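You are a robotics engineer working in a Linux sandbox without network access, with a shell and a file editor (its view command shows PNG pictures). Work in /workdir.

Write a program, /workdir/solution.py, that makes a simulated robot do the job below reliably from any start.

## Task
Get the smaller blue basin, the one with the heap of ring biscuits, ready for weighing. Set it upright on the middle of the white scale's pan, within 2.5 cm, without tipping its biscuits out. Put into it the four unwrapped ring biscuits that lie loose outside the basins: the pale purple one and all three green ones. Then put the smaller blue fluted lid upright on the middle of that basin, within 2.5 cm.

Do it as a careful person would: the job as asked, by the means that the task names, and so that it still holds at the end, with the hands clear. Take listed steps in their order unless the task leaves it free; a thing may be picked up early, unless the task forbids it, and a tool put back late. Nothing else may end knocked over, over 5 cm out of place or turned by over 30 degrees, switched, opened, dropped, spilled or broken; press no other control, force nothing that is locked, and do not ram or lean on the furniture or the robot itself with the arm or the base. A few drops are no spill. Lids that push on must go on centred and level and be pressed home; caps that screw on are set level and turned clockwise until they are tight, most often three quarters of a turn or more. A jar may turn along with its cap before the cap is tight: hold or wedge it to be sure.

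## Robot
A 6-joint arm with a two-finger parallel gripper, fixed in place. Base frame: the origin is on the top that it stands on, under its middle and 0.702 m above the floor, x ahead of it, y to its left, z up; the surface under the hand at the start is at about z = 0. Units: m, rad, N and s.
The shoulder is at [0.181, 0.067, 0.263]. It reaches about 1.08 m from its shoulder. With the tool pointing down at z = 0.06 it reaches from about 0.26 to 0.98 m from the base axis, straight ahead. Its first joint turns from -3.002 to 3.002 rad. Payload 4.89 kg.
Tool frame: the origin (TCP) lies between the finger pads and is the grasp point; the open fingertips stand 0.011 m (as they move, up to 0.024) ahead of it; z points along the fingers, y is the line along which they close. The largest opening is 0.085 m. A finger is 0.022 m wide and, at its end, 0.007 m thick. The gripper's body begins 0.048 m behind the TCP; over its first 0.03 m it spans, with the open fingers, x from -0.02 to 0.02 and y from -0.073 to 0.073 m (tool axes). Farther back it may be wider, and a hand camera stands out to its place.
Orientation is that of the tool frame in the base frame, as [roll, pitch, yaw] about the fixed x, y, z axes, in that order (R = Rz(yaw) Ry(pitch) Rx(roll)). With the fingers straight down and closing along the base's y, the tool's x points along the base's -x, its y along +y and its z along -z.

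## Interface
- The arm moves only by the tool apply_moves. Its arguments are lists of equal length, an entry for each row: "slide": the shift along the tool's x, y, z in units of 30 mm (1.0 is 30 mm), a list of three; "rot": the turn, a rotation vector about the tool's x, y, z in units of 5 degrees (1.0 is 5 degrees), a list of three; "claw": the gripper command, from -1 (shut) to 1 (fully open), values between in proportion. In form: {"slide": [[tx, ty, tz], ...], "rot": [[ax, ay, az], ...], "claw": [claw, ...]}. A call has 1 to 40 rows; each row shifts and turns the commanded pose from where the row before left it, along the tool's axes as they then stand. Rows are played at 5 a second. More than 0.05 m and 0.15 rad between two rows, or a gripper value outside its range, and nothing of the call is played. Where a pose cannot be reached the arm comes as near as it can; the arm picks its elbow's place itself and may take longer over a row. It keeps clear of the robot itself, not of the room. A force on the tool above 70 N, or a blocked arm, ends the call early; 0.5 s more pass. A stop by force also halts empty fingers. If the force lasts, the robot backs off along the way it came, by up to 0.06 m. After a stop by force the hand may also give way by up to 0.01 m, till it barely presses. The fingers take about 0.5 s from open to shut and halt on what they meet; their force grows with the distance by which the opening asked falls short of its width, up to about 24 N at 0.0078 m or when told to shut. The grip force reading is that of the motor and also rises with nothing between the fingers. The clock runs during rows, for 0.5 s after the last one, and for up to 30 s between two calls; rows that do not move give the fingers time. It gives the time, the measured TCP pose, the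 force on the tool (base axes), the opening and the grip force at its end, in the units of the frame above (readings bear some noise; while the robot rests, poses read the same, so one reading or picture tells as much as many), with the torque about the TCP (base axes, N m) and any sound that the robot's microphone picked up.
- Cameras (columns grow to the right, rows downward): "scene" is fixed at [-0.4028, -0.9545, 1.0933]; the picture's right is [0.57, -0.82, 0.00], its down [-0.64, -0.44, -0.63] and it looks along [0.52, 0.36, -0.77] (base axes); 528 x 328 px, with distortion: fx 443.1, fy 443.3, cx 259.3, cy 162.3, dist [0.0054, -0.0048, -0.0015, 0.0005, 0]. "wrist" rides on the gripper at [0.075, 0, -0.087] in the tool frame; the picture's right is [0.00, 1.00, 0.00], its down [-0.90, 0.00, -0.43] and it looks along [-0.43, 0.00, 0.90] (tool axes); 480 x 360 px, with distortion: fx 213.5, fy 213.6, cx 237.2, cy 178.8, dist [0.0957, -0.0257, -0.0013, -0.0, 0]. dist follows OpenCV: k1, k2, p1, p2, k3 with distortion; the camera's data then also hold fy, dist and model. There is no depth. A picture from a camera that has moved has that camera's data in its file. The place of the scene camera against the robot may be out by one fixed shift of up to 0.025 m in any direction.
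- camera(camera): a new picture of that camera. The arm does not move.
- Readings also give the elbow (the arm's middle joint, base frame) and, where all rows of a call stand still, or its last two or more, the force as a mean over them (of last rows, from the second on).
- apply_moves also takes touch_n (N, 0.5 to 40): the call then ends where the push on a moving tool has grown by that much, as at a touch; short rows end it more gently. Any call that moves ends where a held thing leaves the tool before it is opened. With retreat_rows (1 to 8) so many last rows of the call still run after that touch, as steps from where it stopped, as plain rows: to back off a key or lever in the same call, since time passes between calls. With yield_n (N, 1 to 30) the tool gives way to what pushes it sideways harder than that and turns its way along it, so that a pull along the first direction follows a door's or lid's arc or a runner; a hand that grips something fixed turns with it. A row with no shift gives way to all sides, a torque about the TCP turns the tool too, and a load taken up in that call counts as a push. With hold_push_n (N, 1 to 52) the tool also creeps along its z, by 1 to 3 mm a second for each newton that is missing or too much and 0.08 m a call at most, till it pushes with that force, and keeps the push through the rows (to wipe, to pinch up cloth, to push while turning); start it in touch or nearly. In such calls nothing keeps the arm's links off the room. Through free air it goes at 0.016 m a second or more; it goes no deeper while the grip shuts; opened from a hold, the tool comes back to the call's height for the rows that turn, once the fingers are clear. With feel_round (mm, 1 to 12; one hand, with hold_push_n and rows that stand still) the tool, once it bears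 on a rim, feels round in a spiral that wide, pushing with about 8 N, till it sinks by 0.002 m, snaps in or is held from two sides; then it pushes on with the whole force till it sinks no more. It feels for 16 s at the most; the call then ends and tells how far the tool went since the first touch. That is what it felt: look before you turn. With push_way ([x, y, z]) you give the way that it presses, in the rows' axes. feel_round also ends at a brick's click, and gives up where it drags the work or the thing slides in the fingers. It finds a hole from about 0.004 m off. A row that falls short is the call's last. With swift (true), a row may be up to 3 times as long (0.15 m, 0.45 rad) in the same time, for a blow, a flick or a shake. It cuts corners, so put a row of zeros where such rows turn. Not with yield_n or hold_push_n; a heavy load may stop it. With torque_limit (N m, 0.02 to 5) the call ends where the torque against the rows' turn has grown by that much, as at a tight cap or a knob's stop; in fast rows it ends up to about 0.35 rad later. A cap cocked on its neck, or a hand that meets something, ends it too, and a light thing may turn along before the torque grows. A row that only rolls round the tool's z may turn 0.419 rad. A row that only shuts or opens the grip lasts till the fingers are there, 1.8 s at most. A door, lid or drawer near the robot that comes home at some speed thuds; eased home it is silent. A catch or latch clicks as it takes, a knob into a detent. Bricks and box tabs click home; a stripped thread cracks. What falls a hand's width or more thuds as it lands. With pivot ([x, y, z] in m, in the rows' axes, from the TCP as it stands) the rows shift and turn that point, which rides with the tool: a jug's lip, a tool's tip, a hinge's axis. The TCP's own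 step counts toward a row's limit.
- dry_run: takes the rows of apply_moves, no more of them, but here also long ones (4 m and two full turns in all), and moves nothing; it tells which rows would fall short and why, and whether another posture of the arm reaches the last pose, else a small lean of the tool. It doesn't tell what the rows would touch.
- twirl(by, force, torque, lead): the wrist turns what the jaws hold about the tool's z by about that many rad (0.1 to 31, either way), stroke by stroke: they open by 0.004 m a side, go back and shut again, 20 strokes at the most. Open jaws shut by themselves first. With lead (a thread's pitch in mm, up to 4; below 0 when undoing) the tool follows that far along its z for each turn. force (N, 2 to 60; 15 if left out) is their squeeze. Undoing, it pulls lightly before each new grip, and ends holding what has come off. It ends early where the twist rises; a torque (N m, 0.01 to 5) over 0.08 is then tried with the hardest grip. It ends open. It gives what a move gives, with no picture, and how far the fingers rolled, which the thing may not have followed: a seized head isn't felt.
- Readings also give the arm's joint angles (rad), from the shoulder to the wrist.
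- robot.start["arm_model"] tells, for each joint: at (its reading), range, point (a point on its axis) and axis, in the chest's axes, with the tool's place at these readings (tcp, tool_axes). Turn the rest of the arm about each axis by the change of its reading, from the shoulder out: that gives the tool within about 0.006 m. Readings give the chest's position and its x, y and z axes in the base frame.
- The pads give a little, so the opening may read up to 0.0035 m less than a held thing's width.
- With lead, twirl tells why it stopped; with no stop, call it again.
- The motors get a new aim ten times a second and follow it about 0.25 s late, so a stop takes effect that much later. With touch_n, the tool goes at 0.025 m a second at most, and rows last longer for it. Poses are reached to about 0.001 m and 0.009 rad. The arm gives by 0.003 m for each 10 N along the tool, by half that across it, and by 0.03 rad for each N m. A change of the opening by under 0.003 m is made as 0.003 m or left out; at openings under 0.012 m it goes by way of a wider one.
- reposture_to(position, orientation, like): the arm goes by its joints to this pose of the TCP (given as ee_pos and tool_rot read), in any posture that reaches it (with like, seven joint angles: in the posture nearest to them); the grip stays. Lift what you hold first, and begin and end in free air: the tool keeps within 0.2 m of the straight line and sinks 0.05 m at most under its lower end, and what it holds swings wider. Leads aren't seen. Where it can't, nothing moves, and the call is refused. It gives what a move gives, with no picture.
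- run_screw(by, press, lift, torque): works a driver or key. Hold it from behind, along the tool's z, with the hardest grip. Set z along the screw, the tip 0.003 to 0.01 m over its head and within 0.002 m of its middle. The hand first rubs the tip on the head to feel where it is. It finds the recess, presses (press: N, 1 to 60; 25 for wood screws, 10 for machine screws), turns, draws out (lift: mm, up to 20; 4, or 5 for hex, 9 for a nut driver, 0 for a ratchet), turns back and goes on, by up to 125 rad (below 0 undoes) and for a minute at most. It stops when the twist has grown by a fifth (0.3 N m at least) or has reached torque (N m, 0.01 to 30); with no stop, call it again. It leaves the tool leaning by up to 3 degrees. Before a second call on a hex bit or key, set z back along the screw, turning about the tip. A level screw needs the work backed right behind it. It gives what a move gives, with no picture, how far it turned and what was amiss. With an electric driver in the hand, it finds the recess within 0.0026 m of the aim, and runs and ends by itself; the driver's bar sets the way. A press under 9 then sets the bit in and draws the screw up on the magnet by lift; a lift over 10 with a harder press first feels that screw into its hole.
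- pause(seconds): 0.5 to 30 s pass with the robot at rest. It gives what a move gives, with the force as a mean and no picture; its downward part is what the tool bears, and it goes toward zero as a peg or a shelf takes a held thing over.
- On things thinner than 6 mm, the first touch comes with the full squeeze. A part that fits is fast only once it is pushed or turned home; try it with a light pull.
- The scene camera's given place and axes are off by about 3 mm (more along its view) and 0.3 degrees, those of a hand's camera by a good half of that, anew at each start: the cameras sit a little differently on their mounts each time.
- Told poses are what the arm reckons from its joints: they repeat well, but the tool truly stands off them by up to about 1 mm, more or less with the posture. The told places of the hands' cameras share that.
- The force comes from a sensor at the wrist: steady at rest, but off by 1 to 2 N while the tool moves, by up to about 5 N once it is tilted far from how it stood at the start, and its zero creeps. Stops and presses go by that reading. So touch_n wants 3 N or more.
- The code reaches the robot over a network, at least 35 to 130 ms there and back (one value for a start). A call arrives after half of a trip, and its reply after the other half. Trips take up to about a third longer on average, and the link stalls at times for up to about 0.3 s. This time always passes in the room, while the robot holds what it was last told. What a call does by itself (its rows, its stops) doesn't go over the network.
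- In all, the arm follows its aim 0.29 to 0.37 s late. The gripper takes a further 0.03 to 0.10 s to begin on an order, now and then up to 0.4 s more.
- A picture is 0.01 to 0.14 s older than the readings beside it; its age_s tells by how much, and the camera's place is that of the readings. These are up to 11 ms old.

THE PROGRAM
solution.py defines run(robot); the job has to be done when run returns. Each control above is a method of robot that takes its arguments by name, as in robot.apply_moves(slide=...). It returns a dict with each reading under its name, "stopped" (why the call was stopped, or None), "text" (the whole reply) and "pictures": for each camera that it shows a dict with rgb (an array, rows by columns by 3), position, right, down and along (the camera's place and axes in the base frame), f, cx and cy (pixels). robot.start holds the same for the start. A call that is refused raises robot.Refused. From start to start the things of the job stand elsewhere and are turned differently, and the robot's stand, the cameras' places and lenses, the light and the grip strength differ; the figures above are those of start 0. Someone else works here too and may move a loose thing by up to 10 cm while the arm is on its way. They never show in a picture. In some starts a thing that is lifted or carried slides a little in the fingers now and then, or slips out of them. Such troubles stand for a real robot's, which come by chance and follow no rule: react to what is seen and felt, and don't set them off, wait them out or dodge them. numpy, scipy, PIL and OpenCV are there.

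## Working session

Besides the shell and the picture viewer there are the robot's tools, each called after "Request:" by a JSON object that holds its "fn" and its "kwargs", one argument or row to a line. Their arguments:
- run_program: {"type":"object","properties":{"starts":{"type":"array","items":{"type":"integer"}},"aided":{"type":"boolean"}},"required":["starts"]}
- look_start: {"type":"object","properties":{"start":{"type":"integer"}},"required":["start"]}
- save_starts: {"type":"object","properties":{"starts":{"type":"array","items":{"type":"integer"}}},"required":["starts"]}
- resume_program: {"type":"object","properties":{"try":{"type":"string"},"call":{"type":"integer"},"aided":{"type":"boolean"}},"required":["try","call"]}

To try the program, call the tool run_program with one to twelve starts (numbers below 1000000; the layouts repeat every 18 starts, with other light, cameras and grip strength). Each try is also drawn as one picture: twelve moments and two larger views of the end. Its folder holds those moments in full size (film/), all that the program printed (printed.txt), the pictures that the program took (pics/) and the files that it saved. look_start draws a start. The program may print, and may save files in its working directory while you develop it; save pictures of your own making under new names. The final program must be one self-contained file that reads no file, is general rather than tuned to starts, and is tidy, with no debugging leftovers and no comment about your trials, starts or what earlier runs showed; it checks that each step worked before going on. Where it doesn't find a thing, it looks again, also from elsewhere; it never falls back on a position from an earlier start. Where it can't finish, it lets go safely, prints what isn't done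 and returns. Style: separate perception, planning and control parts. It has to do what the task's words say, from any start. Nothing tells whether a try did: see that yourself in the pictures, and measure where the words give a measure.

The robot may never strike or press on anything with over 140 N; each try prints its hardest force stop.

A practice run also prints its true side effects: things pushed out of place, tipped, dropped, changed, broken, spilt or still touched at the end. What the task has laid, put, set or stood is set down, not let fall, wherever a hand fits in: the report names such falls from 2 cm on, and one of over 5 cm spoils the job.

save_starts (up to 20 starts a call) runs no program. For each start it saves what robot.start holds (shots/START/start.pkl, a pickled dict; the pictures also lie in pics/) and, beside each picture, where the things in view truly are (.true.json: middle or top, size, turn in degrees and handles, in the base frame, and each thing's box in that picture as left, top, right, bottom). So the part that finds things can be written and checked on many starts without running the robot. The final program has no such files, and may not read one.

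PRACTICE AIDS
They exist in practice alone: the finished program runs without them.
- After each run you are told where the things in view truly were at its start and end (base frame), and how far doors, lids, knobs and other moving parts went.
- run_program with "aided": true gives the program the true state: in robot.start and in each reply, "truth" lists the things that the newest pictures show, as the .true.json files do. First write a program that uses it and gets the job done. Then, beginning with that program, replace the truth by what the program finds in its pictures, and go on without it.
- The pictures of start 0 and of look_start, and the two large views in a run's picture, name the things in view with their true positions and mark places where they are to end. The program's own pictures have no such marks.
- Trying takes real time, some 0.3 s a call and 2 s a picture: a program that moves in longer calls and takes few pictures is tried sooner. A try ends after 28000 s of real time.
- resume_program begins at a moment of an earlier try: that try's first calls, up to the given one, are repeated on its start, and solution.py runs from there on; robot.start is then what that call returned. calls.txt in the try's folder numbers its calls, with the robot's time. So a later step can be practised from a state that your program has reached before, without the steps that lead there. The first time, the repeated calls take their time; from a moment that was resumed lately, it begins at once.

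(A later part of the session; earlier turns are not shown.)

Request:
{"fn": "run_program", "kwargs": {
  "starts": [15,20,22,23,24,27,28,29,31,32,34,21],
  "aided": true
}}

```text
start 15: the program ran to its end; ended at 286 s after 209 calls; force stops 0; side effects: none; picture: runs/015_start15/film.png
truly, at the start (base frame, m): small serving basin middle [0.343, -0.371, 0.034], turned 135.0 degrees; scale pan top [0.124, -0.765, 0.043], turned 16.0 degrees; ring biscuit middle [0.434, -0.45, 0.007], turned 165.0 degrees; ring biscuit middle [0.631, -0.441, 0.008], turned 122.0 degrees; ring biscuit middle [0.103, -0.338, 0.014], turned 128.0 degrees; ring biscuit middle [0.448, -0.24, 0.008], turned -54.0 degrees; small fluted lid middle [0.3, -0.695, 0.028], turned 132.0 degrees; rubber scrap middle [0.129, -0.602, 0.008], turned 135.0 degrees; ring biscuit middle [0.281, -0.392, 0.019], turned -38.0 degrees; crumpled film bag middle [0.06, -0.389, 0.008], its own corners [[0.051, -0.322, 0.008], [-0.004, -0.366, 0.009], [0.066, -0.452, 0.007], [0.12, -0.408, 0.007]], 100% lying open; ring biscuit middle [0.341, -0.394, 0.03], turned 149.0 degrees; ring biscuit middle [0.313, -0.369, 0.026], turned -145.0 degrees; ring biscuit middle [0.325, -0.417, 0.011], turned -28.0 degrees; ring biscuit middle [0.3, -0.377, 0.011], turned 32.0 degrees; four-ring packet middle [0.371, -0.587, 0.012], turned 128.0 degrees; ring biscuit middle [0.359, -0.38, 0.017], turned -118.0 degrees
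truly, at the end (base frame, m): small serving basin middle [0.12, -0.765, 0.077], turned -164.0 degrees; small fluted lid middle [0.119, -0.765, 0.125], turned -164.0 degrees; scale tare key middle [0.2, -0.838, 0.033], slid to -0.0 (shut 0.0, open 0.002); digital scale middle [0.129, -0.78, 0.024], turned 16.0 degrees; wallet flap middle [-0.027, -0.772, 0.026], turned to -0.0 degrees (shut 0.0, open 175.0); rubber scrap middle [0.129, -0.602, 0.008], turned 135.0 degrees; paper receipt middle [-0.029, -0.742, 0.019], its own corners [[0.012, -0.724, 0.019], [-0.018, -0.698, 0.019], [-0.07, -0.759, 0.019], [-0.039, -0.785, 0.019]], 100% lying open; leather wallet middle [-0.03, -0.775, 0.013], turned 132.0 degrees; ring biscuit packet middle [-0.002, -0.889, 0.015], turned 144.0 degrees; ring biscuit packet middle [0.01, -0.93, 0.026], turned -171.0 degrees; phone neck holder middle [0.14, -1.038, 0.015], turned 135.0 degrees; ring biscuit packet middle [-0.051, -0.891, 0.023], turned -172.0 degrees; ring biscuit packet middle [-0.073, -0.857, 0.023], turned 173.0 degrees; ring biscuit packet middle [-0.068, -0.965, 0.045], turned -128.0 degrees; ring biscuit packet middle [-0.064, -0.955, 0.029], turned 169.0 degrees; four-ring packet middle [0.372, -0.585, 0.012], turned 131.0 degrees
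truly, parts that move: scale tare key slides from 0 (shut) to 2 (open) mm: -0 at the start, -0 to -0 on the way, -0 at the end; scale power key slides from 0 (shut) to 2 (open) mm: -0 at the start, -0 to -0 on the way, -0 at the end; wallet flap turns from 0 (shut) to 175 (open) degrees: -0 at the start, -0 to -0 on the way, -0 at the end
The job is done.
calls 209 time 285.7 cpu 41.5

start 20: the program ran to its end; ended at 288 s after 200 calls; force stops 0; side effects: none; picture: runs/015_start20/film.png
truly, at the start (base frame, m): small serving basin middle [0.414, -0.442, 0.034], turned 135.0 degrees; scale pan top [0.195, -0.836, 0.043], turned 16.0 degrees; ring biscuit middle [0.494, -0.571, 0.007], turned -124.0 degrees; ring biscuit middle [0.622, -0.491, 0.008], turned -71.0 degrees; ring biscuit middle [0.239, -0.506, 0.014], turned 114.0 degrees; ring biscuit middle [0.6, -0.421, 0.008], turned -55.0 degrees; small fluted lid middle [0.371, -0.766, 0.028], turned 132.0 degrees
truly, at the end (base frame, m): small serving basin middle [0.2, -0.836, 0.077], turned -164.0 degrees; small fluted lid middle [0.2, -0.837, 0.125], turned -164.0 degrees; digital scale middle [0.199, -0.851, 0.024], turned 16.0 degrees; scale tare key middle [0.27, -0.909, 0.033], slid to -0.0 (shut 0.0, open 0.002); rubber scrap middle [0.2, -0.673, 0.008], turned 135.0 degrees; wallet flap middle [0.044, -0.843, 0.026], turned to -0.0 degrees (shut 0.0, open 175.0); paper receipt middle [0.042, -0.812, 0.019], its own corners [[0.083, -0.794, 0.019], [0.052, -0.769, 0.019], [0.001, -0.83, 0.019], [0.031, -0.856, 0.019]], 100% lying open; leather wallet middle [0.04, -0.846, 0.013], turned 132.0 degrees; ring biscuit packet middle [0.069, -0.96, 0.015],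 turned 144.0 degrees; ring biscuit packet middle [0.081, -1.001, 0.026], turned -171.0 degrees; four-ring packet middle [0.444, -0.655, 0.012], turned 131.0 degrees; phone neck holder middle [0.211, -1.109, 0.015], turned 135.0 degrees; ring biscuit packet middle [0.019, -0.962, 0.023], turned -172.0 degrees; ring biscuit packet middle [-0.003, -0.927, 0.023], turned 173.0 degrees; full carrier bag middle [0.554, -0.686, 0.029], turned 123.0 degrees; ring biscuit packet middle [0.003, -1.036, 0.045], turned -128.0 degrees
truly, parts that move: wallet flap turns from 0 (shut) to 175 (open) degrees: -0 at the start, -0 to -0 on the way, -0 at the end; scale tare key slides from 0 (shut) to 2 (open) mm: -0 at the start, -0 to -0 on the way, -0 at the end; scale power key slides from 0 (shut) to 2 (open) mm: -0 at the start, -0 to -0 on the way, -0 at the end
The job is done.
calls 200 time 288.3 cpu 46.8

start 22: the program ran to its end; ended at 281 s after 204 calls; force stops 0; side effects: none; picture: runs/015_start22/film.png
truly, at the start (base frame, m): small serving basin middle [0.414, -0.442, 0.034], turned 135.0 degrees; scale pan top [0.195, -0.836, 0.043], turned 16.0 degrees; ring biscuit middle [0.545, -0.523, 0.007], turned -137.0 degrees; ring biscuit middle [0.738, -0.643, 0.008], turned 171.0 degrees; ring biscuit middle [0.236, -0.602, 0.014], turned -126.0 degrees; ring biscuit middle [0.566, -0.335, 0.008], turned -118.0 degrees; small fluted lid middle [0.371, -0.766, 0.028], turned 132.0 degrees; rubber scrap middle [0.2, -0.673, 0.008], turned 135.0 degrees; ring biscuit middle [0.352, -0.462, 0.019], turned -38.0 degrees; ring biscuit middle [0.412, -0.465, 0.03], turned 149.0 degrees; ring biscuit middle [0.384, -0.439, 0.026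], turned -145.0 degrees; crumpled film bag middle [0.131, -0.46, 0.008], its own corners [[0.121, -0.392, 0.008], [0.067, -0.436, 0.009], [0.137, -0.522, 0.007], [0.191, -0.478, 0.007]], 100% lying open; ring biscuit middle [0.396, -0.488, 0.011], turned -28.0 degrees; ring biscuit middle [0.37, -0.448, 0.011], turned 32.0 degrees; four-ring packet middle [0.442, -0.657, 0.012], turned 128.0 degrees; ring biscuit middle [0.43, -0.45, 0.017], turned -118.0 degrees
truly, at the end (base frame, m): small serving basin middle [0.193, -0.839, 0.077], turned -164.0 degrees; small fluted lid middle [0.193, -0.84, 0.125], turned -163.0 degrees; scale tare key middle [0.27, -0.909, 0.033], slid to -0.0 (shut 0.0, open 0.002); digital scale middle [0.199, -0.851, 0.024], turned 16.0 degrees; wallet flap middle [0.044, -0.843, 0.026], turned to -0.0 degrees (shut 0.0, open 175.0); rubber scrap middle [0.2, -0.673, 0.008], turned 135.0 degrees; paper receipt middle [0.042, -0.812, 0.019], its own corners [[0.083, -0.794, 0.019], [0.052, -0.769, 0.019], [0.001, -0.83, 0.019], [0.031, -0.856, 0.019]], 100% lying open; leather wallet middle [0.04, -0.846, 0.013], turned 132.0 degrees; ring biscuit packet middle [0.069, -0.96, 0.015], turned 144.0 degrees; ring biscuit packet middle [0.081, -1.001, 0.026], turned -171.0 degrees; phone neck holder middle [0.211, -1.109, 0.015], turned 135.0 degrees; ring biscuit packet middle [0.019, -0.962, 0.023], turned -172.0 degrees; ring biscuit packet middle [-0.003, -0.927, 0.023], turned 173.0 degrees; four-ring packet middle [0.445, -0.653, 0.012], turned 130.0 degrees; ring biscuit packet middle [0.003, -1.036, 0.045], turned -128.0 degrees; ring biscuit packet middle [0.007, -1.026, 0.029], turned 169.0 degrees
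truly, parts that move: wallet flap turns from 0 (shut) to 175 (open) degrees: -0 at the start, -0 to -0 on the way, -0 at the end; scale tare key slides from 0 (shut) to 2 (open) mm: -0 at the start, -0 to -0 on the way, -0 at the end
The job is done.
calls 204 time 281.0 cpu 48.5

start 23: the program ran to its end; ended at 346 s after 223 calls; force stops 0; side effects: none; picture: runs/015_start23/film.png
truly, at the start (base frame, m): small serving basin middle [0.414, -0.442, 0.034], turned 135.0 degrees; scale pan top [0.195, -0.836, 0.043], turned 16.0 degrees; ring biscuit middle [0.543, -0.485, 0.007], turned 63.0 degrees; ring biscuit middle [0.702, -0.53, 0.008], turned 157.0 degrees; ring biscuit middle [0.112, -0.561, 0.014], turned -85.0 degrees; ring biscuit middle [0.598, -0.425, 0.008], turned -36.0 degrees; small fluted lid middle [0.371, -0.766, 0.028], turned 132.0 degrees; ring biscuit middle [0.384, -0.439, 0.026], turned -145.0 degrees; ring biscuit middle [0.412, -0.465, 0.03], turned 149.0 degrees; ring biscuit middle [0.352, -0.462, 0.019], turned -38.0 degrees; ring biscuit middle [0.37, -0.448, 0.011], turned 32.0 degrees; ring biscuit middle [0.455, -0.439, 0.025], turned 81.0 degrees; ring biscuit middle [0.404, -0.433, 0.011], turned -74.0 degrees; ring biscuit middle [0.43, -0.45, 0.017], turned -118.0 degrees; ring biscuit middle [0.396, -0.488, 0.011], turned -28.0 degrees; ring biscuit middle [0.464, -0.424, 0.011], turned 129.0 degrees
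truly, at the end (base frame, m): small serving basin middle [0.193, -0.838, 0.077], turned -164.0 degrees; small fluted lid middle [0.194, -0.841, 0.132], turned -168.0 degrees; ring biscuit middle [0.222, -0.889, 0.053], turned 38.0 degrees; digital scale middle [0.199, -0.851, 0.024], turned 16.0 degrees; scale tare key middle [0.27, -0.909, 0.033], slid to -0.0 (shut 0.0, open 0.002); wallet flap middle [0.044, -0.843, 0.026], turned to -0.0 degrees (shut 0.0, open 175.0); paper receipt middle [0.042, -0.812, 0.019], its own corners [[0.083, -0.794, 0.019], [0.052, -0.769, 0.019], [0.001, -0.83, 0.019], [0.031, -0.856, 0.019]], 100% lying open; leather wallet middle [0.04, -0.846, 0.013], turned 132.0 degrees; ring biscuit packet middle [0.069, -0.96, 0.015], turned 144.0 degrees; ring biscuit packet middle [0.081, -1.001, 0.026], turned -171.0 degrees; rubber scrap middle [0.2, -0.673, 0.008], turned 135.0 degrees; ring biscuit packet middle [0.019, -0.962, 0.023], turned -172.0 degrees; phone neck holder middle [0.211, -1.109, 0.015], turned 135.0 degrees; ring biscuit packet middle [-0.003, -0.927, 0.023], turned 173.0 degrees; ring biscuit packet middle [0.003, -1.036, 0.045], turned -128.0 degrees; ring biscuit packet middle [0.007, -1.026, 0.029], turned 169.0 degrees
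truly, parts that move: wallet flap turns from 0 (shut) to 175 (open) degrees: -0 at the start, -0 to -0 on the way, -0 at the end; scale tare key slides from 0 (shut) to 2 (open) mm: -0 at the start, -0 to -0 on the way, -0 at the end
The job is done.
calls 223 time 346.3 cpu 69.8

start 24: the program ran to its end; ended at 288 s after 199 calls; force stops 0; side effects: none; picture: runs/015_start24/film.png
truly, at the start (base frame, m): small serving basin middle [0.555, -0.019, 0.034], turned -180.0 degrees; scale pan top [0.679, -0.453, 0.043], turned 61.0 degrees; ring biscuit middle [0.675, 0.022, 0.007], turned -156.0 degrees; ring biscuit middle [0.797, 0.095, 0.008], turned -68.0 degrees; ring biscuit middle [0.344, -0.302, 0.014], turned -123.0 degrees; ring biscuit middle [0.602, 0.161, 0.008], turned -43.0 degrees; small fluted lid middle [0.753, -0.28, 0.028], turned 177.0 degrees; ring biscuit middle [0.582, 0.012, 0.025], turned 126.0 degrees; ring biscuit middle [0.578, 0.028, 0.011], turned 174.0 degrees; ring biscuit middle [0.532, -0.039, 0.026], turned -100.0 degrees; ring biscuit middle [0.542, -0.02, 0.011], turned -29.0 degrees; ring biscuit middle [0.572, -0.015, 0.017], turned -73.0 degrees; ring biscuit middle [0.57, -0.038, 0.03], turned -166.0 degrees; ring biscuit middle [0.529, -0.055, 0.011], turned 77.0 degrees; ring biscuit middle [0.526, -0.078, 0.019], turned 7.0 degrees
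truly, at the end (base frame, m): small serving basin middle [0.68, -0.456, 0.077], turned -119.0 degrees; small fluted lid middle [0.68, -0.456, 0.125], turned -119.0 degrees; digital scale middle [0.693, -0.461, 0.024], turned 61.0 degrees; scale tare key middle [0.784, -0.452, 0.033], slid to -0.0 (shut 0.0, open 0.002); rubber scrap middle [0.567, -0.334, 0.008], turned 180.0 degrees; wallet flap middle [0.577, -0.565, 0.026], turned to -0.0 degrees (shut 0.0, open 175.0); paper receipt middle [0.554, -0.545, 0.019], its own corners [[0.57, -0.503, 0.019], [0.531, -0.507, 0.019], [0.538, -0.586, 0.019], [0.577, -0.583, 0.019]], 100% lying open; leather wallet middle [0.577, -0.569, 0.013], turned 177.0 degrees; ring biscuit packet middle [0.678, -0.63, 0.015], turned -171.0 degrees; ring biscuit packet middle [0.715, -0.651, 0.026], turned -126.0 degrees; four-ring packet middle [0.727, -0.151, 0.012], turned 176.0 degrees; ring biscuit packet middle [0.644, -0.667, 0.023], turned -127.0 degrees; ring biscuit packet middle [0.604, -0.658, 0.023], turned -142.0 degrees; phone neck holder middle [0.883, -0.635, 0.015], turned -180.0 degrees; full carrier bag middle [0.826, -0.094, 0.029], turned 168.0 degrees; four-ring packet middle [0.611, -0.719, 0.03], turned -159.0 degrees
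truly, parts that move: scale tare key slides from 0 (shut) to 2 (open) mm: -0 at the start, -0 to -0 on the way, -0 at the end; scale power key slides from 0 (shut) to 2 (open) mm: -0 at the start, -0 to -0 on the way, -0 at the end; wallet flap turns from 0 (shut) to 175 (open) degrees: -0 at the start, -0 to -0 on the way, -0 at the end
The job is done.
calls 199 time 288.3 cpu 48.3

start 27: the program ran to its end; ended at 311 s after 205 calls; force stops 0; side effects: none; picture: runs/015_start27/film.png
truly, at the start (base frame, m): small serving basin middle [0.379, -0.406, 0.034], turned 135.0 degrees; scale pan top [0.16, -0.8, 0.043], turned 16.0 degrees; ring biscuit middle [0.512, -0.29, 0.007], turned -2.0 degrees; ring biscuit middle [0.526, -0.455, 0.008], turned -49.0 degrees; ring biscuit middle [0.211, -0.535, 0.014], turned 8.0 degrees; ring biscuit middle [0.575, -0.407, 0.008], turned 113.0 degrees; small fluted lid middle [0.335, -0.73, 0.028], turned 132.0 degrees; ring biscuit middle [0.42, -0.403, 0.025], turned 81.0 degrees; ring biscuit middle [0.428, -0.388, 0.011], turned 129.0 degrees; ring biscuit middle [0.349, -0.404, 0.026], turned -145.0 degrees; ring biscuit middle [0.369, -0.397, 0.011], turned -74.0 degrees; ring biscuit middle [0.394, -0.415, 0.017], turned -118.0 degrees; ring biscuit middle [0.376, -0.429, 0.03], turned 149.0 degrees; ring biscuit middle [0.335, -0.412, 0.011], turned 32.0 degrees; ring biscuit middle [0.317, -0.427, 0.019], turned -38.0 degrees; ring biscuit middle [0.361, -0.452, 0.011], turned -28.0 degrees
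truly, at the end (base frame, m): small serving basin middle [0.162, -0.801, 0.077], turned 16.0 degrees; small fluted lid middle [0.161, -0.801, 0.125], turned -164.0 degrees; digital scale middle [0.164, -0.815, 0.024], turned 16.0 degrees; rubber scrap middle [0.165, -0.637, 0.008], turned 135.0 degrees; wallet flap middle [0.009, -0.807, 0.026], turned to -0.0 degrees (shut 0.0, open 175.0); paper receipt middle [0.007, -0.777, 0.019], its own corners [[0.048, -0.759, 0.019], [0.017, -0.733, 0.019], [-0.035, -0.795, 0.019], [-0.004, -0.82, 0.019]], 100% lying open; leather wallet middle [0.005, -0.81, 0.013], turned 132.0 degrees; ring biscuit packet middle [0.034, -0.925, 0.015], turned 144.0 degrees; ring biscuit packet middle [0.045, -0.965, 0.026], turned -171.0 degrees; four-ring packet middle [0.408, -0.62, 0.012], turned 131.0 degrees; ring biscuit packet middle [-0.016, -0.927, 0.023], turned -172.0 degrees; phone neck holder middle [0.175, -1.073, 0.015], turned 135.0 degrees; ring biscuit packet middle [-0.038, -0.892, 0.023], turned 173.0 degrees; full carrier bag middle [0.518, -0.65, 0.029], turned 123.0 degrees
truly, parts that move: scale tare key slides from 0 (shut) to 2 (open) mm: -0 at the start, -0 to -0 on the way, -0 at the end; scale power key slides from 0 (shut) to 2 (open) mm: -0 at the start, -0 to -0 on the way, -0 at the end; wallet flap turns from 0 (shut) to 175 (open) degrees: -0 at the start, -0 to -0 on the way, -0 at the end
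The job is done.
calls 205 time 310.7 cpu 55.8

start 28: the program ran to its end; ended at 310 s after 247 calls; force stops 0; side effects: none; picture: runs/015_start28/film.png
truly, at the start (base frame, m): small serving basin middle [0.343, -0.442, 0.034], turned 135.0 degrees; scale pan top [0.124, -0.836, 0.043], turned 16.0 degrees; ring biscuit middle [0.41, -0.547, 0.007], turned 49.0 degrees; ring biscuit middle [0.61, -0.773, 0.008], turned 158.0 degrees; ring biscuit middle [0.026, -0.62, 0.014], turned 3.0 degrees; ring biscuit middle [0.536, -0.46, 0.008], turned -68.0 degrees; small fluted lid middle [0.3, -0.766, 0.028], turned 132.0 degrees; rubber scrap middle [0.129, -0.673, 0.008], turned 135.0 degrees; large fluted lid middle [-0.272, -0.635, 0.27], turned 126.0 degrees; crumpled film bag middle [0.06, -0.46, 0.008], its own corners [[0.051, -0.392, 0.008], [-0.004, -0.436, 0.009], [0.066, -0.522, 0.007], [0.12, -0.478, 0.007]], 100% lying open; paper receipt middle [-0.029, -0.812, 0.019], its own corners [[0.012, -0.794, 0.019], [-0.018, -0.769, 0.019], [-0.07, -0.83, 0.019], [-0.039, -0.856, 0.019]], 100% lying open; digital scale middle [0.129, -0.851, 0.024], turned 16.0 degrees; wallet flap middle [-0.027, -0.843, 0.026], turned to -0.0 degrees (shut 0.0, open 175.0); ring biscuit middle [0.281, -0.462, 0.019], turned -38.0 degrees; leather wallet middle [-0.03, -0.846, 0.013], turned 132.0 degrees; ring biscuit middle [0.313, -0.439, 0.026], turned -145.0 degrees
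truly, at the end (base frame, m): small serving basin middle [0.125, -0.835, 0.077], turned -163.0 degrees; small fluted lid middle [0.124, -0.837, 0.125], turned -163.0 degrees; scale tare key middle [0.199, -0.909, 0.033], slid to -0.0 (shut 0.0, open 0.002); digital scale middle [0.129, -0.851, 0.024], turned 16.0 degrees; wallet flap middle [-0.027, -0.843, 0.026], turned to -0.0 degrees (shut 0.0, open 175.0); rubber scrap middle [0.129, -0.673, 0.008], turned 135.0 degrees; paper receipt middle [-0.029, -0.812, 0.019], its own corners [[0.012, -0.794, 0.019], [-0.018, -0.769, 0.019], [-0.07, -0.83, 0.019], [-0.039, -0.856, 0.019]], 100% lying open; leather wallet middle [-0.03, -0.846, 0.013], turned 132.0 degrees; ring biscuit packet middle [-0.002, -0.96, 0.015], turned 144.0 degrees; ring biscuit packet middle [0.01, -1.001, 0.026], turned -171.0 degrees; phone neck holder middle [0.14, -1.109, 0.015], turned 135.0 degrees; ring biscuit packet middle [-0.051, -0.962, 0.023], turned -172.0 degrees; ring biscuit packet middle [-0.073, -0.927, 0.023], turned 173.0 degrees; ring biscuit packet middle [-0.068, -1.036, 0.045], turned -128.0 degrees; four-ring packet middle [0.374, -0.654, 0.012], turned 131.0 degrees; ring biscuit packet middle [-0.064, -1.026, 0.029], turned 169.0 degrees
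truly, parts that move: wallet flap turns from 0 (shut) to 175 (open) degrees: -0 at the start, -0 to -0 on the way, -0 at the end; scale tare key slides from 0 (shut) to 2 (open) mm: -0 at the start, -0 to -0 on the way, -0 at the end; scale power key slides from 0 (shut) to 2 (open) mm: -0 at the start, -0 to -0 on the way, -0 at the end
The job is done.
calls 247 time 310.0 cpu 54.8

start 29: the program ran to its end; ended at 285 s after 194 calls; force stops 0; side effects: none; picture: runs/015_start29/film.png
truly, at the start (base frame, m): small serving basin middle [0.343, -0.371, 0.034], turned 135.0 degrees; scale pan top [0.124, -0.765, 0.043], turned 16.0 degrees; ring biscuit middle [0.422, -0.504, 0.007], turned 22.0 degrees; ring biscuit middle [0.522, -0.413, 0.008], turned 39.0 degrees; ring biscuit middle [0.106, -0.537, 0.014], turned 170.0 degrees; ring biscuit middle [0.57, -0.345, 0.008], turned 178.0 degrees; small fluted lid middle [0.3, -0.695, 0.028], turned 132.0 degrees; large fluted lid middle [-0.272, -0.564, 0.27], turned 126.0 degrees; top peel-off strip middle [-0.321, -0.393, 0.251], its own corners [[-0.289, -0.408, 0.252], [-0.349, -0.372, 0.251], [-0.352, -0.378, 0.251], [-0.293, -0.414, 0.252]], 100% lying open; spare self-seal bag middle [-0.346, -0.439, 0.25], its own corners [[-0.287, -0.404, 0.249], [-0.348, -0.371, 0.249], [-0.401, -0.468, 0.25], [-0.34, -0.501, 0.251]], 100% lying open; top self-seal bag middle [-0.347, -0.436, 0.252], its own corners [[-0.286, -0.404, 0.251], [-0.346, -0.368, 0.251], [-0.404, -0.462, 0.252], [-0.344, -0.498, 0.252]], 100% lying open; spare self-seal bag middle [-0.349, -0.438, 0.249], its own corners [[-0.288, -0.408, 0.249], [-0.346, -0.37, 0.248], [-0.407, -0.462, 0.249], [-0.349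, -0.5, 0.249]], 100% lying open; paper receipt middle [-0.029, -0.742, 0.019], its own corners [[0.012, -0.724, 0.019], [-0.018, -0.698, 0.019], [-0.07, -0.759, 0.019], [-0.039, -0.785, 0.019]], 100% lying open; rubber scrap middle [0.129, -0.602, 0.008], turned 135.0 degrees; wallet flap middle [-0.027, -0.772, 0.026], turned to -0.0 degrees (shut 0.0, open 175.0); crumpled film bag middle [0.06, -0.389, 0.008], its own corners [[0.051, -0.322, 0.008], [-0.004, -0.366, 0.009], [0.066, -0.452, 0.007], [0.12, -0.408, 0.007]], 100% lying open
truly, at the end (base frame, m): small serving basin middle [0.125, -0.765, 0.077], turned -164.0 degrees; small fluted lid middle [0.124, -0.766, 0.125], turned -164.0 degrees; digital scale middle [0.129, -0.78, 0.024], turned 16.0 degrees; scale tare key middle [0.199, -0.838, 0.033], slid to -0.0 (shut 0.0, open 0.002); rubber scrap middle [0.129, -0.602, 0.008], turned 135.0 degrees; wallet flap middle [-0.027, -0.772, 0.026], turned to -0.0 degrees (shut 0.0, open 175.0); paper receipt middle [-0.029, -0.742, 0.019], its own corners [[0.012, -0.724, 0.019], [-0.018, -0.698, 0.019], [-0.07, -0.759, 0.019], [-0.039, -0.785, 0.019]], 100% lying open; leather wallet middle [-0.03, -0.775, 0.013], turned 132.0 degrees; ring biscuit packet middle [-0.002, -0.889, 0.015], turned 144.0 degrees; ring biscuit packet middle [0.01, -0.93, 0.026], turned -171.0 degrees; four-ring packet middle [0.373, -0.585, 0.012], turned 132.0 degrees; phone neck holder middle [0.14, -1.038, 0.015], turned 135.0 degrees; ring biscuit packet middle [-0.051, -0.891, 0.023], turned -172.0 degrees; ring biscuit packet middle [-0.073, -0.857, 0.023], turned 173.0 degrees; full carrier bag middle [0.482, -0.615, 0.029], turned 123.0 degrees; ring biscuit packet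 middle [-0.068, -0.965, 0.045], turned -128.0 degrees
truly, parts that move: wallet flap turns from 0 (shut) to 175 (open) degrees: -0 at the start, -0 to -0 on the way, -0 at the end; scale tare key slides from 0 (shut) to 2 (open) mm: -0 at the start, -0 to -0 on the way, -0 at the end; scale power key slides from 0 (shut) to 2 (open) mm: -0 at the start, -0 to -0 on the way, -0 at the end
The job is done.
calls 194 time 284.4 cpu 49.0

start 31: the program ran to its end; ended at 292 s after 194 calls; force stops 0; side effects: none; picture: runs/015_start31/film.png
truly, at the start (base frame, m): small serving basin middle [0.379, -0.406, 0.034], turned 135.0 degrees; scale pan top [0.16, -0.8, 0.043], turned 16.0 degrees; ring biscuit middle [0.444, -0.519, 0.007], turned -159.0 degrees; ring biscuit middle [0.659, -0.503, 0.008], turned 7.0 degrees; ring biscuit middle [0.163, -0.505, 0.014], turned 83.0 degrees; ring biscuit middle [0.564, -0.406, 0.008], turned 62.0 degrees; small fluted lid middle [0.335, -0.73, 0.028], turned 132.0 degrees; ring biscuit middle [0.317, -0.427, 0.019], turned -38.0 degrees; crumpled film bag middle [0.096, -0.424, 0.008], its own corners [[0.086, -0.357, 0.008], [0.032, -0.401, 0.009], [0.101, -0.487, 0.007], [0.156, -0.443, 0.007]], 100% lying open; ring biscuit middle [0.349, -0.404, 0.026], turned -145.0 degrees; ring biscuit middle [0.376, -0.429, 0.03], turned 149.0 degrees; ring biscuit middle [0.335, -0.412, 0.011], turned 32.0 degrees; ring biscuit middle [0.361, -0.452, 0.011], turned -28.0 degrees; ring biscuit middle [0.369, -0.397, 0.011], turned -74.0 degrees; ring biscuit middle [0.394, -0.415, 0.017], turned -118.0 degrees; rubber scrap middle [0.165, -0.637, 0.008], turned 135.0 degrees
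truly, at the end (base frame, m): small serving basin middle [0.158, -0.802, 0.077], turned -164.0 degrees; small fluted lid middle [0.157, -0.803, 0.125], turned -164.0 degrees; scale tare key middle [0.235, -0.874, 0.033], slid to -0.0 (shut 0.0, open 0.002); digital scale middle [0.164, -0.815, 0.024], turned 16.0 degrees; wallet flap middle [0.009, -0.807, 0.026], turned to -0.0 degrees (shut 0.0, open 175.0); rubber scrap middle [0.165, -0.637, 0.008], turned 135.0 degrees; paper receipt middle [0.007, -0.777, 0.019], its own corners [[0.048, -0.759, 0.019], [0.017, -0.733, 0.019], [-0.035, -0.795, 0.019], [-0.004, -0.82, 0.019]], 100% lying open; leather wallet middle [0.005, -0.81, 0.013], turned 132.0 degrees; ring biscuit packet middle [0.034, -0.925, 0.015], turned 144.0 degrees; ring biscuit packet middle [0.045, -0.965, 0.026], turned -171.0 degrees; phone neck holder middle [0.175, -1.073, 0.015], turned 135.0 degrees; ring biscuit packet middle [-0.016, -0.927, 0.023], turned -172.0 degrees; ring biscuit packet middle [-0.038, -0.892, 0.023], turned 173.0 degrees; four-ring packet middle [0.409, -0.619, 0.012], turned 130.0 degrees; ring biscuit packet middle [-0.033, -1.001, 0.045], turned -128.0 degrees; ring biscuit packet middle [-0.029, -0.99, 0.029], turned 169.0 degrees
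truly, parts that move: scale tare key slides from 0 (shut) to 2 (open) mm: -0 at the start, -0 to -0 on the way, -0 at the end; scale power key slides from 0 (shut) to 2 (open) mm: -0 at the start, -0 to -0 on the way, -0 at the end; wallet flap turns from 0 (shut) to 175 (open) degrees: -0 at the start, -0 to -0 on the way, -0 at the end
The job is done.
calls 194 time 292.3 cpu 50.7

start 32: the program ran to its end; ended at 298 s after 199 calls; force stops 0; side effects: none; picture: runs/015_start32/film.png
truly, at the start (base frame, m): small serving basin middle [0.414, -0.442, 0.034], turned 135.0 degrees; scale pan top [0.195, -0.836, 0.043], turned 16.0 degrees; ring biscuit middle [0.474, -0.555, 0.007], turned -122.0 degrees; ring biscuit middle [0.803, -0.576, 0.008], turned -24.0 degrees; ring biscuit middle [0.239, -0.598, 0.014], turned 51.0 degrees; ring biscuit middle [0.597, -0.453, 0.008], turned -76.0 degrees; small fluted lid middle [0.371, -0.766, 0.028], turned 132.0 degrees; large fluted lid middle [-0.201, -0.635, 0.27], turned 126.0 degrees; crumpled film bag middle [0.131, -0.46, 0.008], its own corners [[0.121, -0.392, 0.008], [0.067, -0.436, 0.009], [0.137, -0.522, 0.007], [0.191, -0.478, 0.007]], 100% lying open; cloth-covered box middle [-0.33, -0.549, 0.126], turned 135.0 degrees; rubber scrap middle [0.2, -0.673, 0.008], turned 135.0 degrees; paper receipt middle [0.042, -0.812, 0.019], its own corners [[0.083, -0.794, 0.019], [0.052, -0.769, 0.019], [0.001, -0.83, 0.019], [0.031, -0.856, 0.019]], 100% lying open; wallet flap middle [0.044, -0.843, 0.026], turned to -0.0 degrees (shut 0.0, open 175.0); leather wallet middle [0.04, -0.846, 0.013], turned 132.0 degrees
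truly, at the end (base frame, m): small serving basin middle [0.188, -0.844, 0.077], turned -163.0 degrees; small fluted lid middle [0.186, -0.845, 0.125], turned -163.0 degrees; digital scale middle [0.198, -0.851, 0.024], turned 16.0 degrees; scale power key middle [0.17, -0.938, 0.033], slid to -0.0 (shut 0.0, open 0.002); rubber scrap middle [0.2, -0.673, 0.008], turned 135.0 degrees; wallet flap middle [0.044, -0.843, 0.026], turned to -0.0 degrees (shut 0.0, open 175.0); paper receipt middle [0.042, -0.812, 0.019], its own corners [[0.083, -0.794, 0.019], [0.052, -0.769, 0.019], [0.001, -0.83, 0.019], [0.031, -0.856, 0.019]], 100% lying open; leather wallet middle [0.04, -0.846, 0.013], turned 132.0 degrees; ring biscuit packet middle [0.069, -0.96, 0.015], turned 144.0 degrees; ring biscuit packet middle [0.081, -1.001, 0.026], turned -171.0 degrees; ring biscuit packet middle [-0.003, -0.927, 0.023], turned 173.0 degrees; four-ring packet middle [0.443, -0.654, 0.012], turned 128.0 degrees; phone neck holder middle [0.211, -1.109, 0.015], turned 135.0 degrees; full carrier bag middle [0.55, -0.688, 0.029], turned 123.0 degrees; crumpled film bag middle [0.131, -0.46, 0.008], its own corners [[0.121, -0.392, 0.008], [0.067, -0.436, 0.009], [0.137, -0.522, 0.007], [0.191, -0.478, 0.007]], 100% lying open; large fluted lid middle [-0.201, -0.635, 0.27], turned 126.0 degrees
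truly, parts that move: wallet flap turns from 0 (shut) to 175 (open) degrees: -0 at the start, -0 to -0 on the way, -0 at the end; scale tare key slides from 0 (shut) to 2 (open) mm: -0 at the start, -0 to -0 on the way, -0 at the end; scale power key slides from 0 (shut) to 2 (open) mm: -0 at the start, -0 to -0 on the way, -0 at the end
The job is done.
calls 199 time 297.4 cpu 52.9

start 34: the program ran to its end; ended at 296 s after 195 calls; force stops 0; side effects: none; picture: runs/015_start34/film.png
truly, at the start (base frame, m): small serving basin middle [0.343, -0.371, 0.034], turned 135.0 degrees; scale pan top [0.124, -0.765, 0.043], turned 16.0 degrees; ring biscuit middle [0.416, -0.488, 0.007], turned -128.0 degrees; ring biscuit middle [0.645, -0.486, 0.008], turned 51.0 degrees; ring biscuit middle [0.162, -0.462, 0.014], turned -122.0 degrees; ring biscuit middle [0.508, -0.313, 0.008], turned 27.0 degrees; small fluted lid middle [0.3, -0.695, 0.028], turned 132.0 degrees; ring biscuit middle [0.341, -0.394, 0.03], turned 149.0 degrees; ring biscuit middle [0.385, -0.368, 0.025], turned 81.0 degrees; ring biscuit middle [0.359, -0.38, 0.017], turned -118.0 degrees; ring biscuit middle [0.313, -0.369, 0.026], turned -145.0 degrees; ring biscuit middle [0.325, -0.417, 0.011], turned -28.0 degrees; ring biscuit middle [0.393, -0.353, 0.011], turned 129.0 degrees; four-ring packet middle [0.371, -0.587, 0.012], turned 128.0 degrees; full carrier bag middle [0.48, -0.617, 0.029], turned 123.0 degrees; ring biscuit middle [0.333, -0.362, 0.011], turned -74.0 degrees
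truly, at the end (base frame, m): small serving basin middle [0.12, -0.768, 0.077], turned -165.0 degrees; small fluted lid middle [0.119, -0.769, 0.125], turned -165.0 degrees; digital scale middle [0.129, -0.78, 0.024], turned 16.0 degrees; scale tare key middle [0.199, -0.838, 0.033], slid to -0.0 (shut 0.0, open 0.002); rubber scrap middle [0.129, -0.602, 0.008], turned 135.0 degrees; wallet flap middle [-0.027, -0.772, 0.026], turned to -0.0 degrees (shut 0.0, open 175.0); paper receipt middle [-0.029, -0.742, 0.019], its own corners [[0.012, -0.724, 0.019], [-0.018, -0.698, 0.019], [-0.07, -0.759, 0.019], [-0.039, -0.785, 0.019]], 100% lying open; leather wallet middle [-0.03, -0.775, 0.013], turned 132.0 degrees; ring biscuit packet middle [-0.002, -0.889, 0.015], turned 144.0 degrees; ring biscuit packet middle [0.01, -0.93, 0.026], turned -171.0 degrees; ring biscuit packet middle [-0.051, -0.891, 0.023], turned -172.0 degrees; phone neck holder middle [0.14, -1.038, 0.015], turned 135.0 degrees; four-ring packet middle [0.373, -0.585, 0.012], turned 132.0 degrees; ring biscuit packet middle [-0.073, -0.857, 0.023], turned 173.0 degrees; full carrier bag middle [0.482, -0.615, 0.029], turned 123.0 degrees; ring biscuit packet middle [-0.068, -0.965, 0.045], turned -128.0 degrees
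truly, parts that move: scale tare key slides from 0 (shut) to 2 (open) mm: -0 at the start, -0 to -0 on the way, -0 at the end; scale power key slides from 0 (shut) to 2 (open) mm: -0 at the start, -0 to -0 on the way, -0 at the end; wallet flap turns from 0 (shut) to 175 (open) degrees: -0 at the start, -0 to -0 on the way, -0 at the end
The job is done.
calls 195 time 295.5 cpu 53.6

start 21: the program ran to its end; ended at 312 s after 208 calls; force stops 0; side effects: none; picture: runs/015_start21/film.png
truly, at the start (base frame, m): small serving basin middle [0.414, -0.442, 0.034], turned 135.0 degrees; scale pan top [0.195, -0.836, 0.043], turned 16.0 degrees; ring biscuit middle [0.484, -0.571, 0.007], turned 66.0 degrees; ring biscuit middle [0.767, -0.583, 0.008], turned -179.0 degrees; ring biscuit middle [0.081, -0.601, 0.014], turned -31.0 degrees; ring biscuit middle [0.541, -0.493, 0.008], turned -161.0 degrees; small fluted lid middle [0.371, -0.766, 0.028], turned 132.0 degrees; ring biscuit middle [0.455, -0.439, 0.025], turned 81.0 degrees; ring biscuit middle [0.464, -0.424, 0.011], turned 129.0 degrees; ring biscuit middle [0.412, -0.465, 0.03], turned 149.0 degrees; ring biscuit middle [0.43, -0.45, 0.017], turned -118.0 degrees; ring biscuit middle [0.384, -0.439, 0.026], turned -145.0 degrees; ring biscuit middle [0.404, -0.433, 0.011], turned -74.0 degrees; ring biscuit middle [0.37, -0.448, 0.011], turned 32.0 degrees; ring biscuit middle [0.352, -0.462, 0.019], turned -38.0 degrees; ring biscuit middle [0.396, -0.488, 0.011], turned -28.0 degrees
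truly, at the end (base frame, m): small serving basin middle [0.193, -0.837, 0.077], turned -164.0 degrees; small fluted lid middle [0.192, -0.836, 0.125], turned -163.0 degrees; digital scale middle [0.199, -0.851, 0.024], turned 16.0 degrees; wallet flap middle [0.044, -0.843, 0.026], turned to -0.0 degrees (shut 0.0, open 175.0); paper receipt middle [0.042, -0.812, 0.019], its own corners [[0.083, -0.794, 0.019], [0.052, -0.769, 0.019], [0.001, -0.83, 0.019], [0.031, -0.856, 0.019]], 100% lying open; leather wallet middle [0.04, -0.846, 0.013], turned 132.0 degrees; ring biscuit packet middle [0.069, -0.96, 0.015], turned 144.0 degrees; ring biscuit packet middle [0.081, -1.001, 0.026], turned -171.0 degrees; phone neck holder middle [0.211, -1.109, 0.015], turned 135.0 degrees; ring biscuit packet middle [0.019, -0.962, 0.023], turned -172.0 degrees; four-ring packet middle [0.443, -0.656, 0.012], turned 131.0 degrees; full carrier bag middle [0.552, -0.687, 0.029], turned 123.0 degrees; ring biscuit packet middle [0.035, -1.127, 0.015], turned 149.0 degrees; four-ring packet middle [-0.109, -0.899, 0.013], turned 136.0 degrees
truly, parts that move: wallet flap turns from 0 (shut) to 175 (open) degrees: -0 at the start, -0 to -0 on the way, -0 at the end; scale tare key slides from 0 (shut) to 2 (open) mm: -0 at the start, -0 to -0 on the way, -0 at the end
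The job is done.
calls 208 time 312.0 cpu 52.4
```

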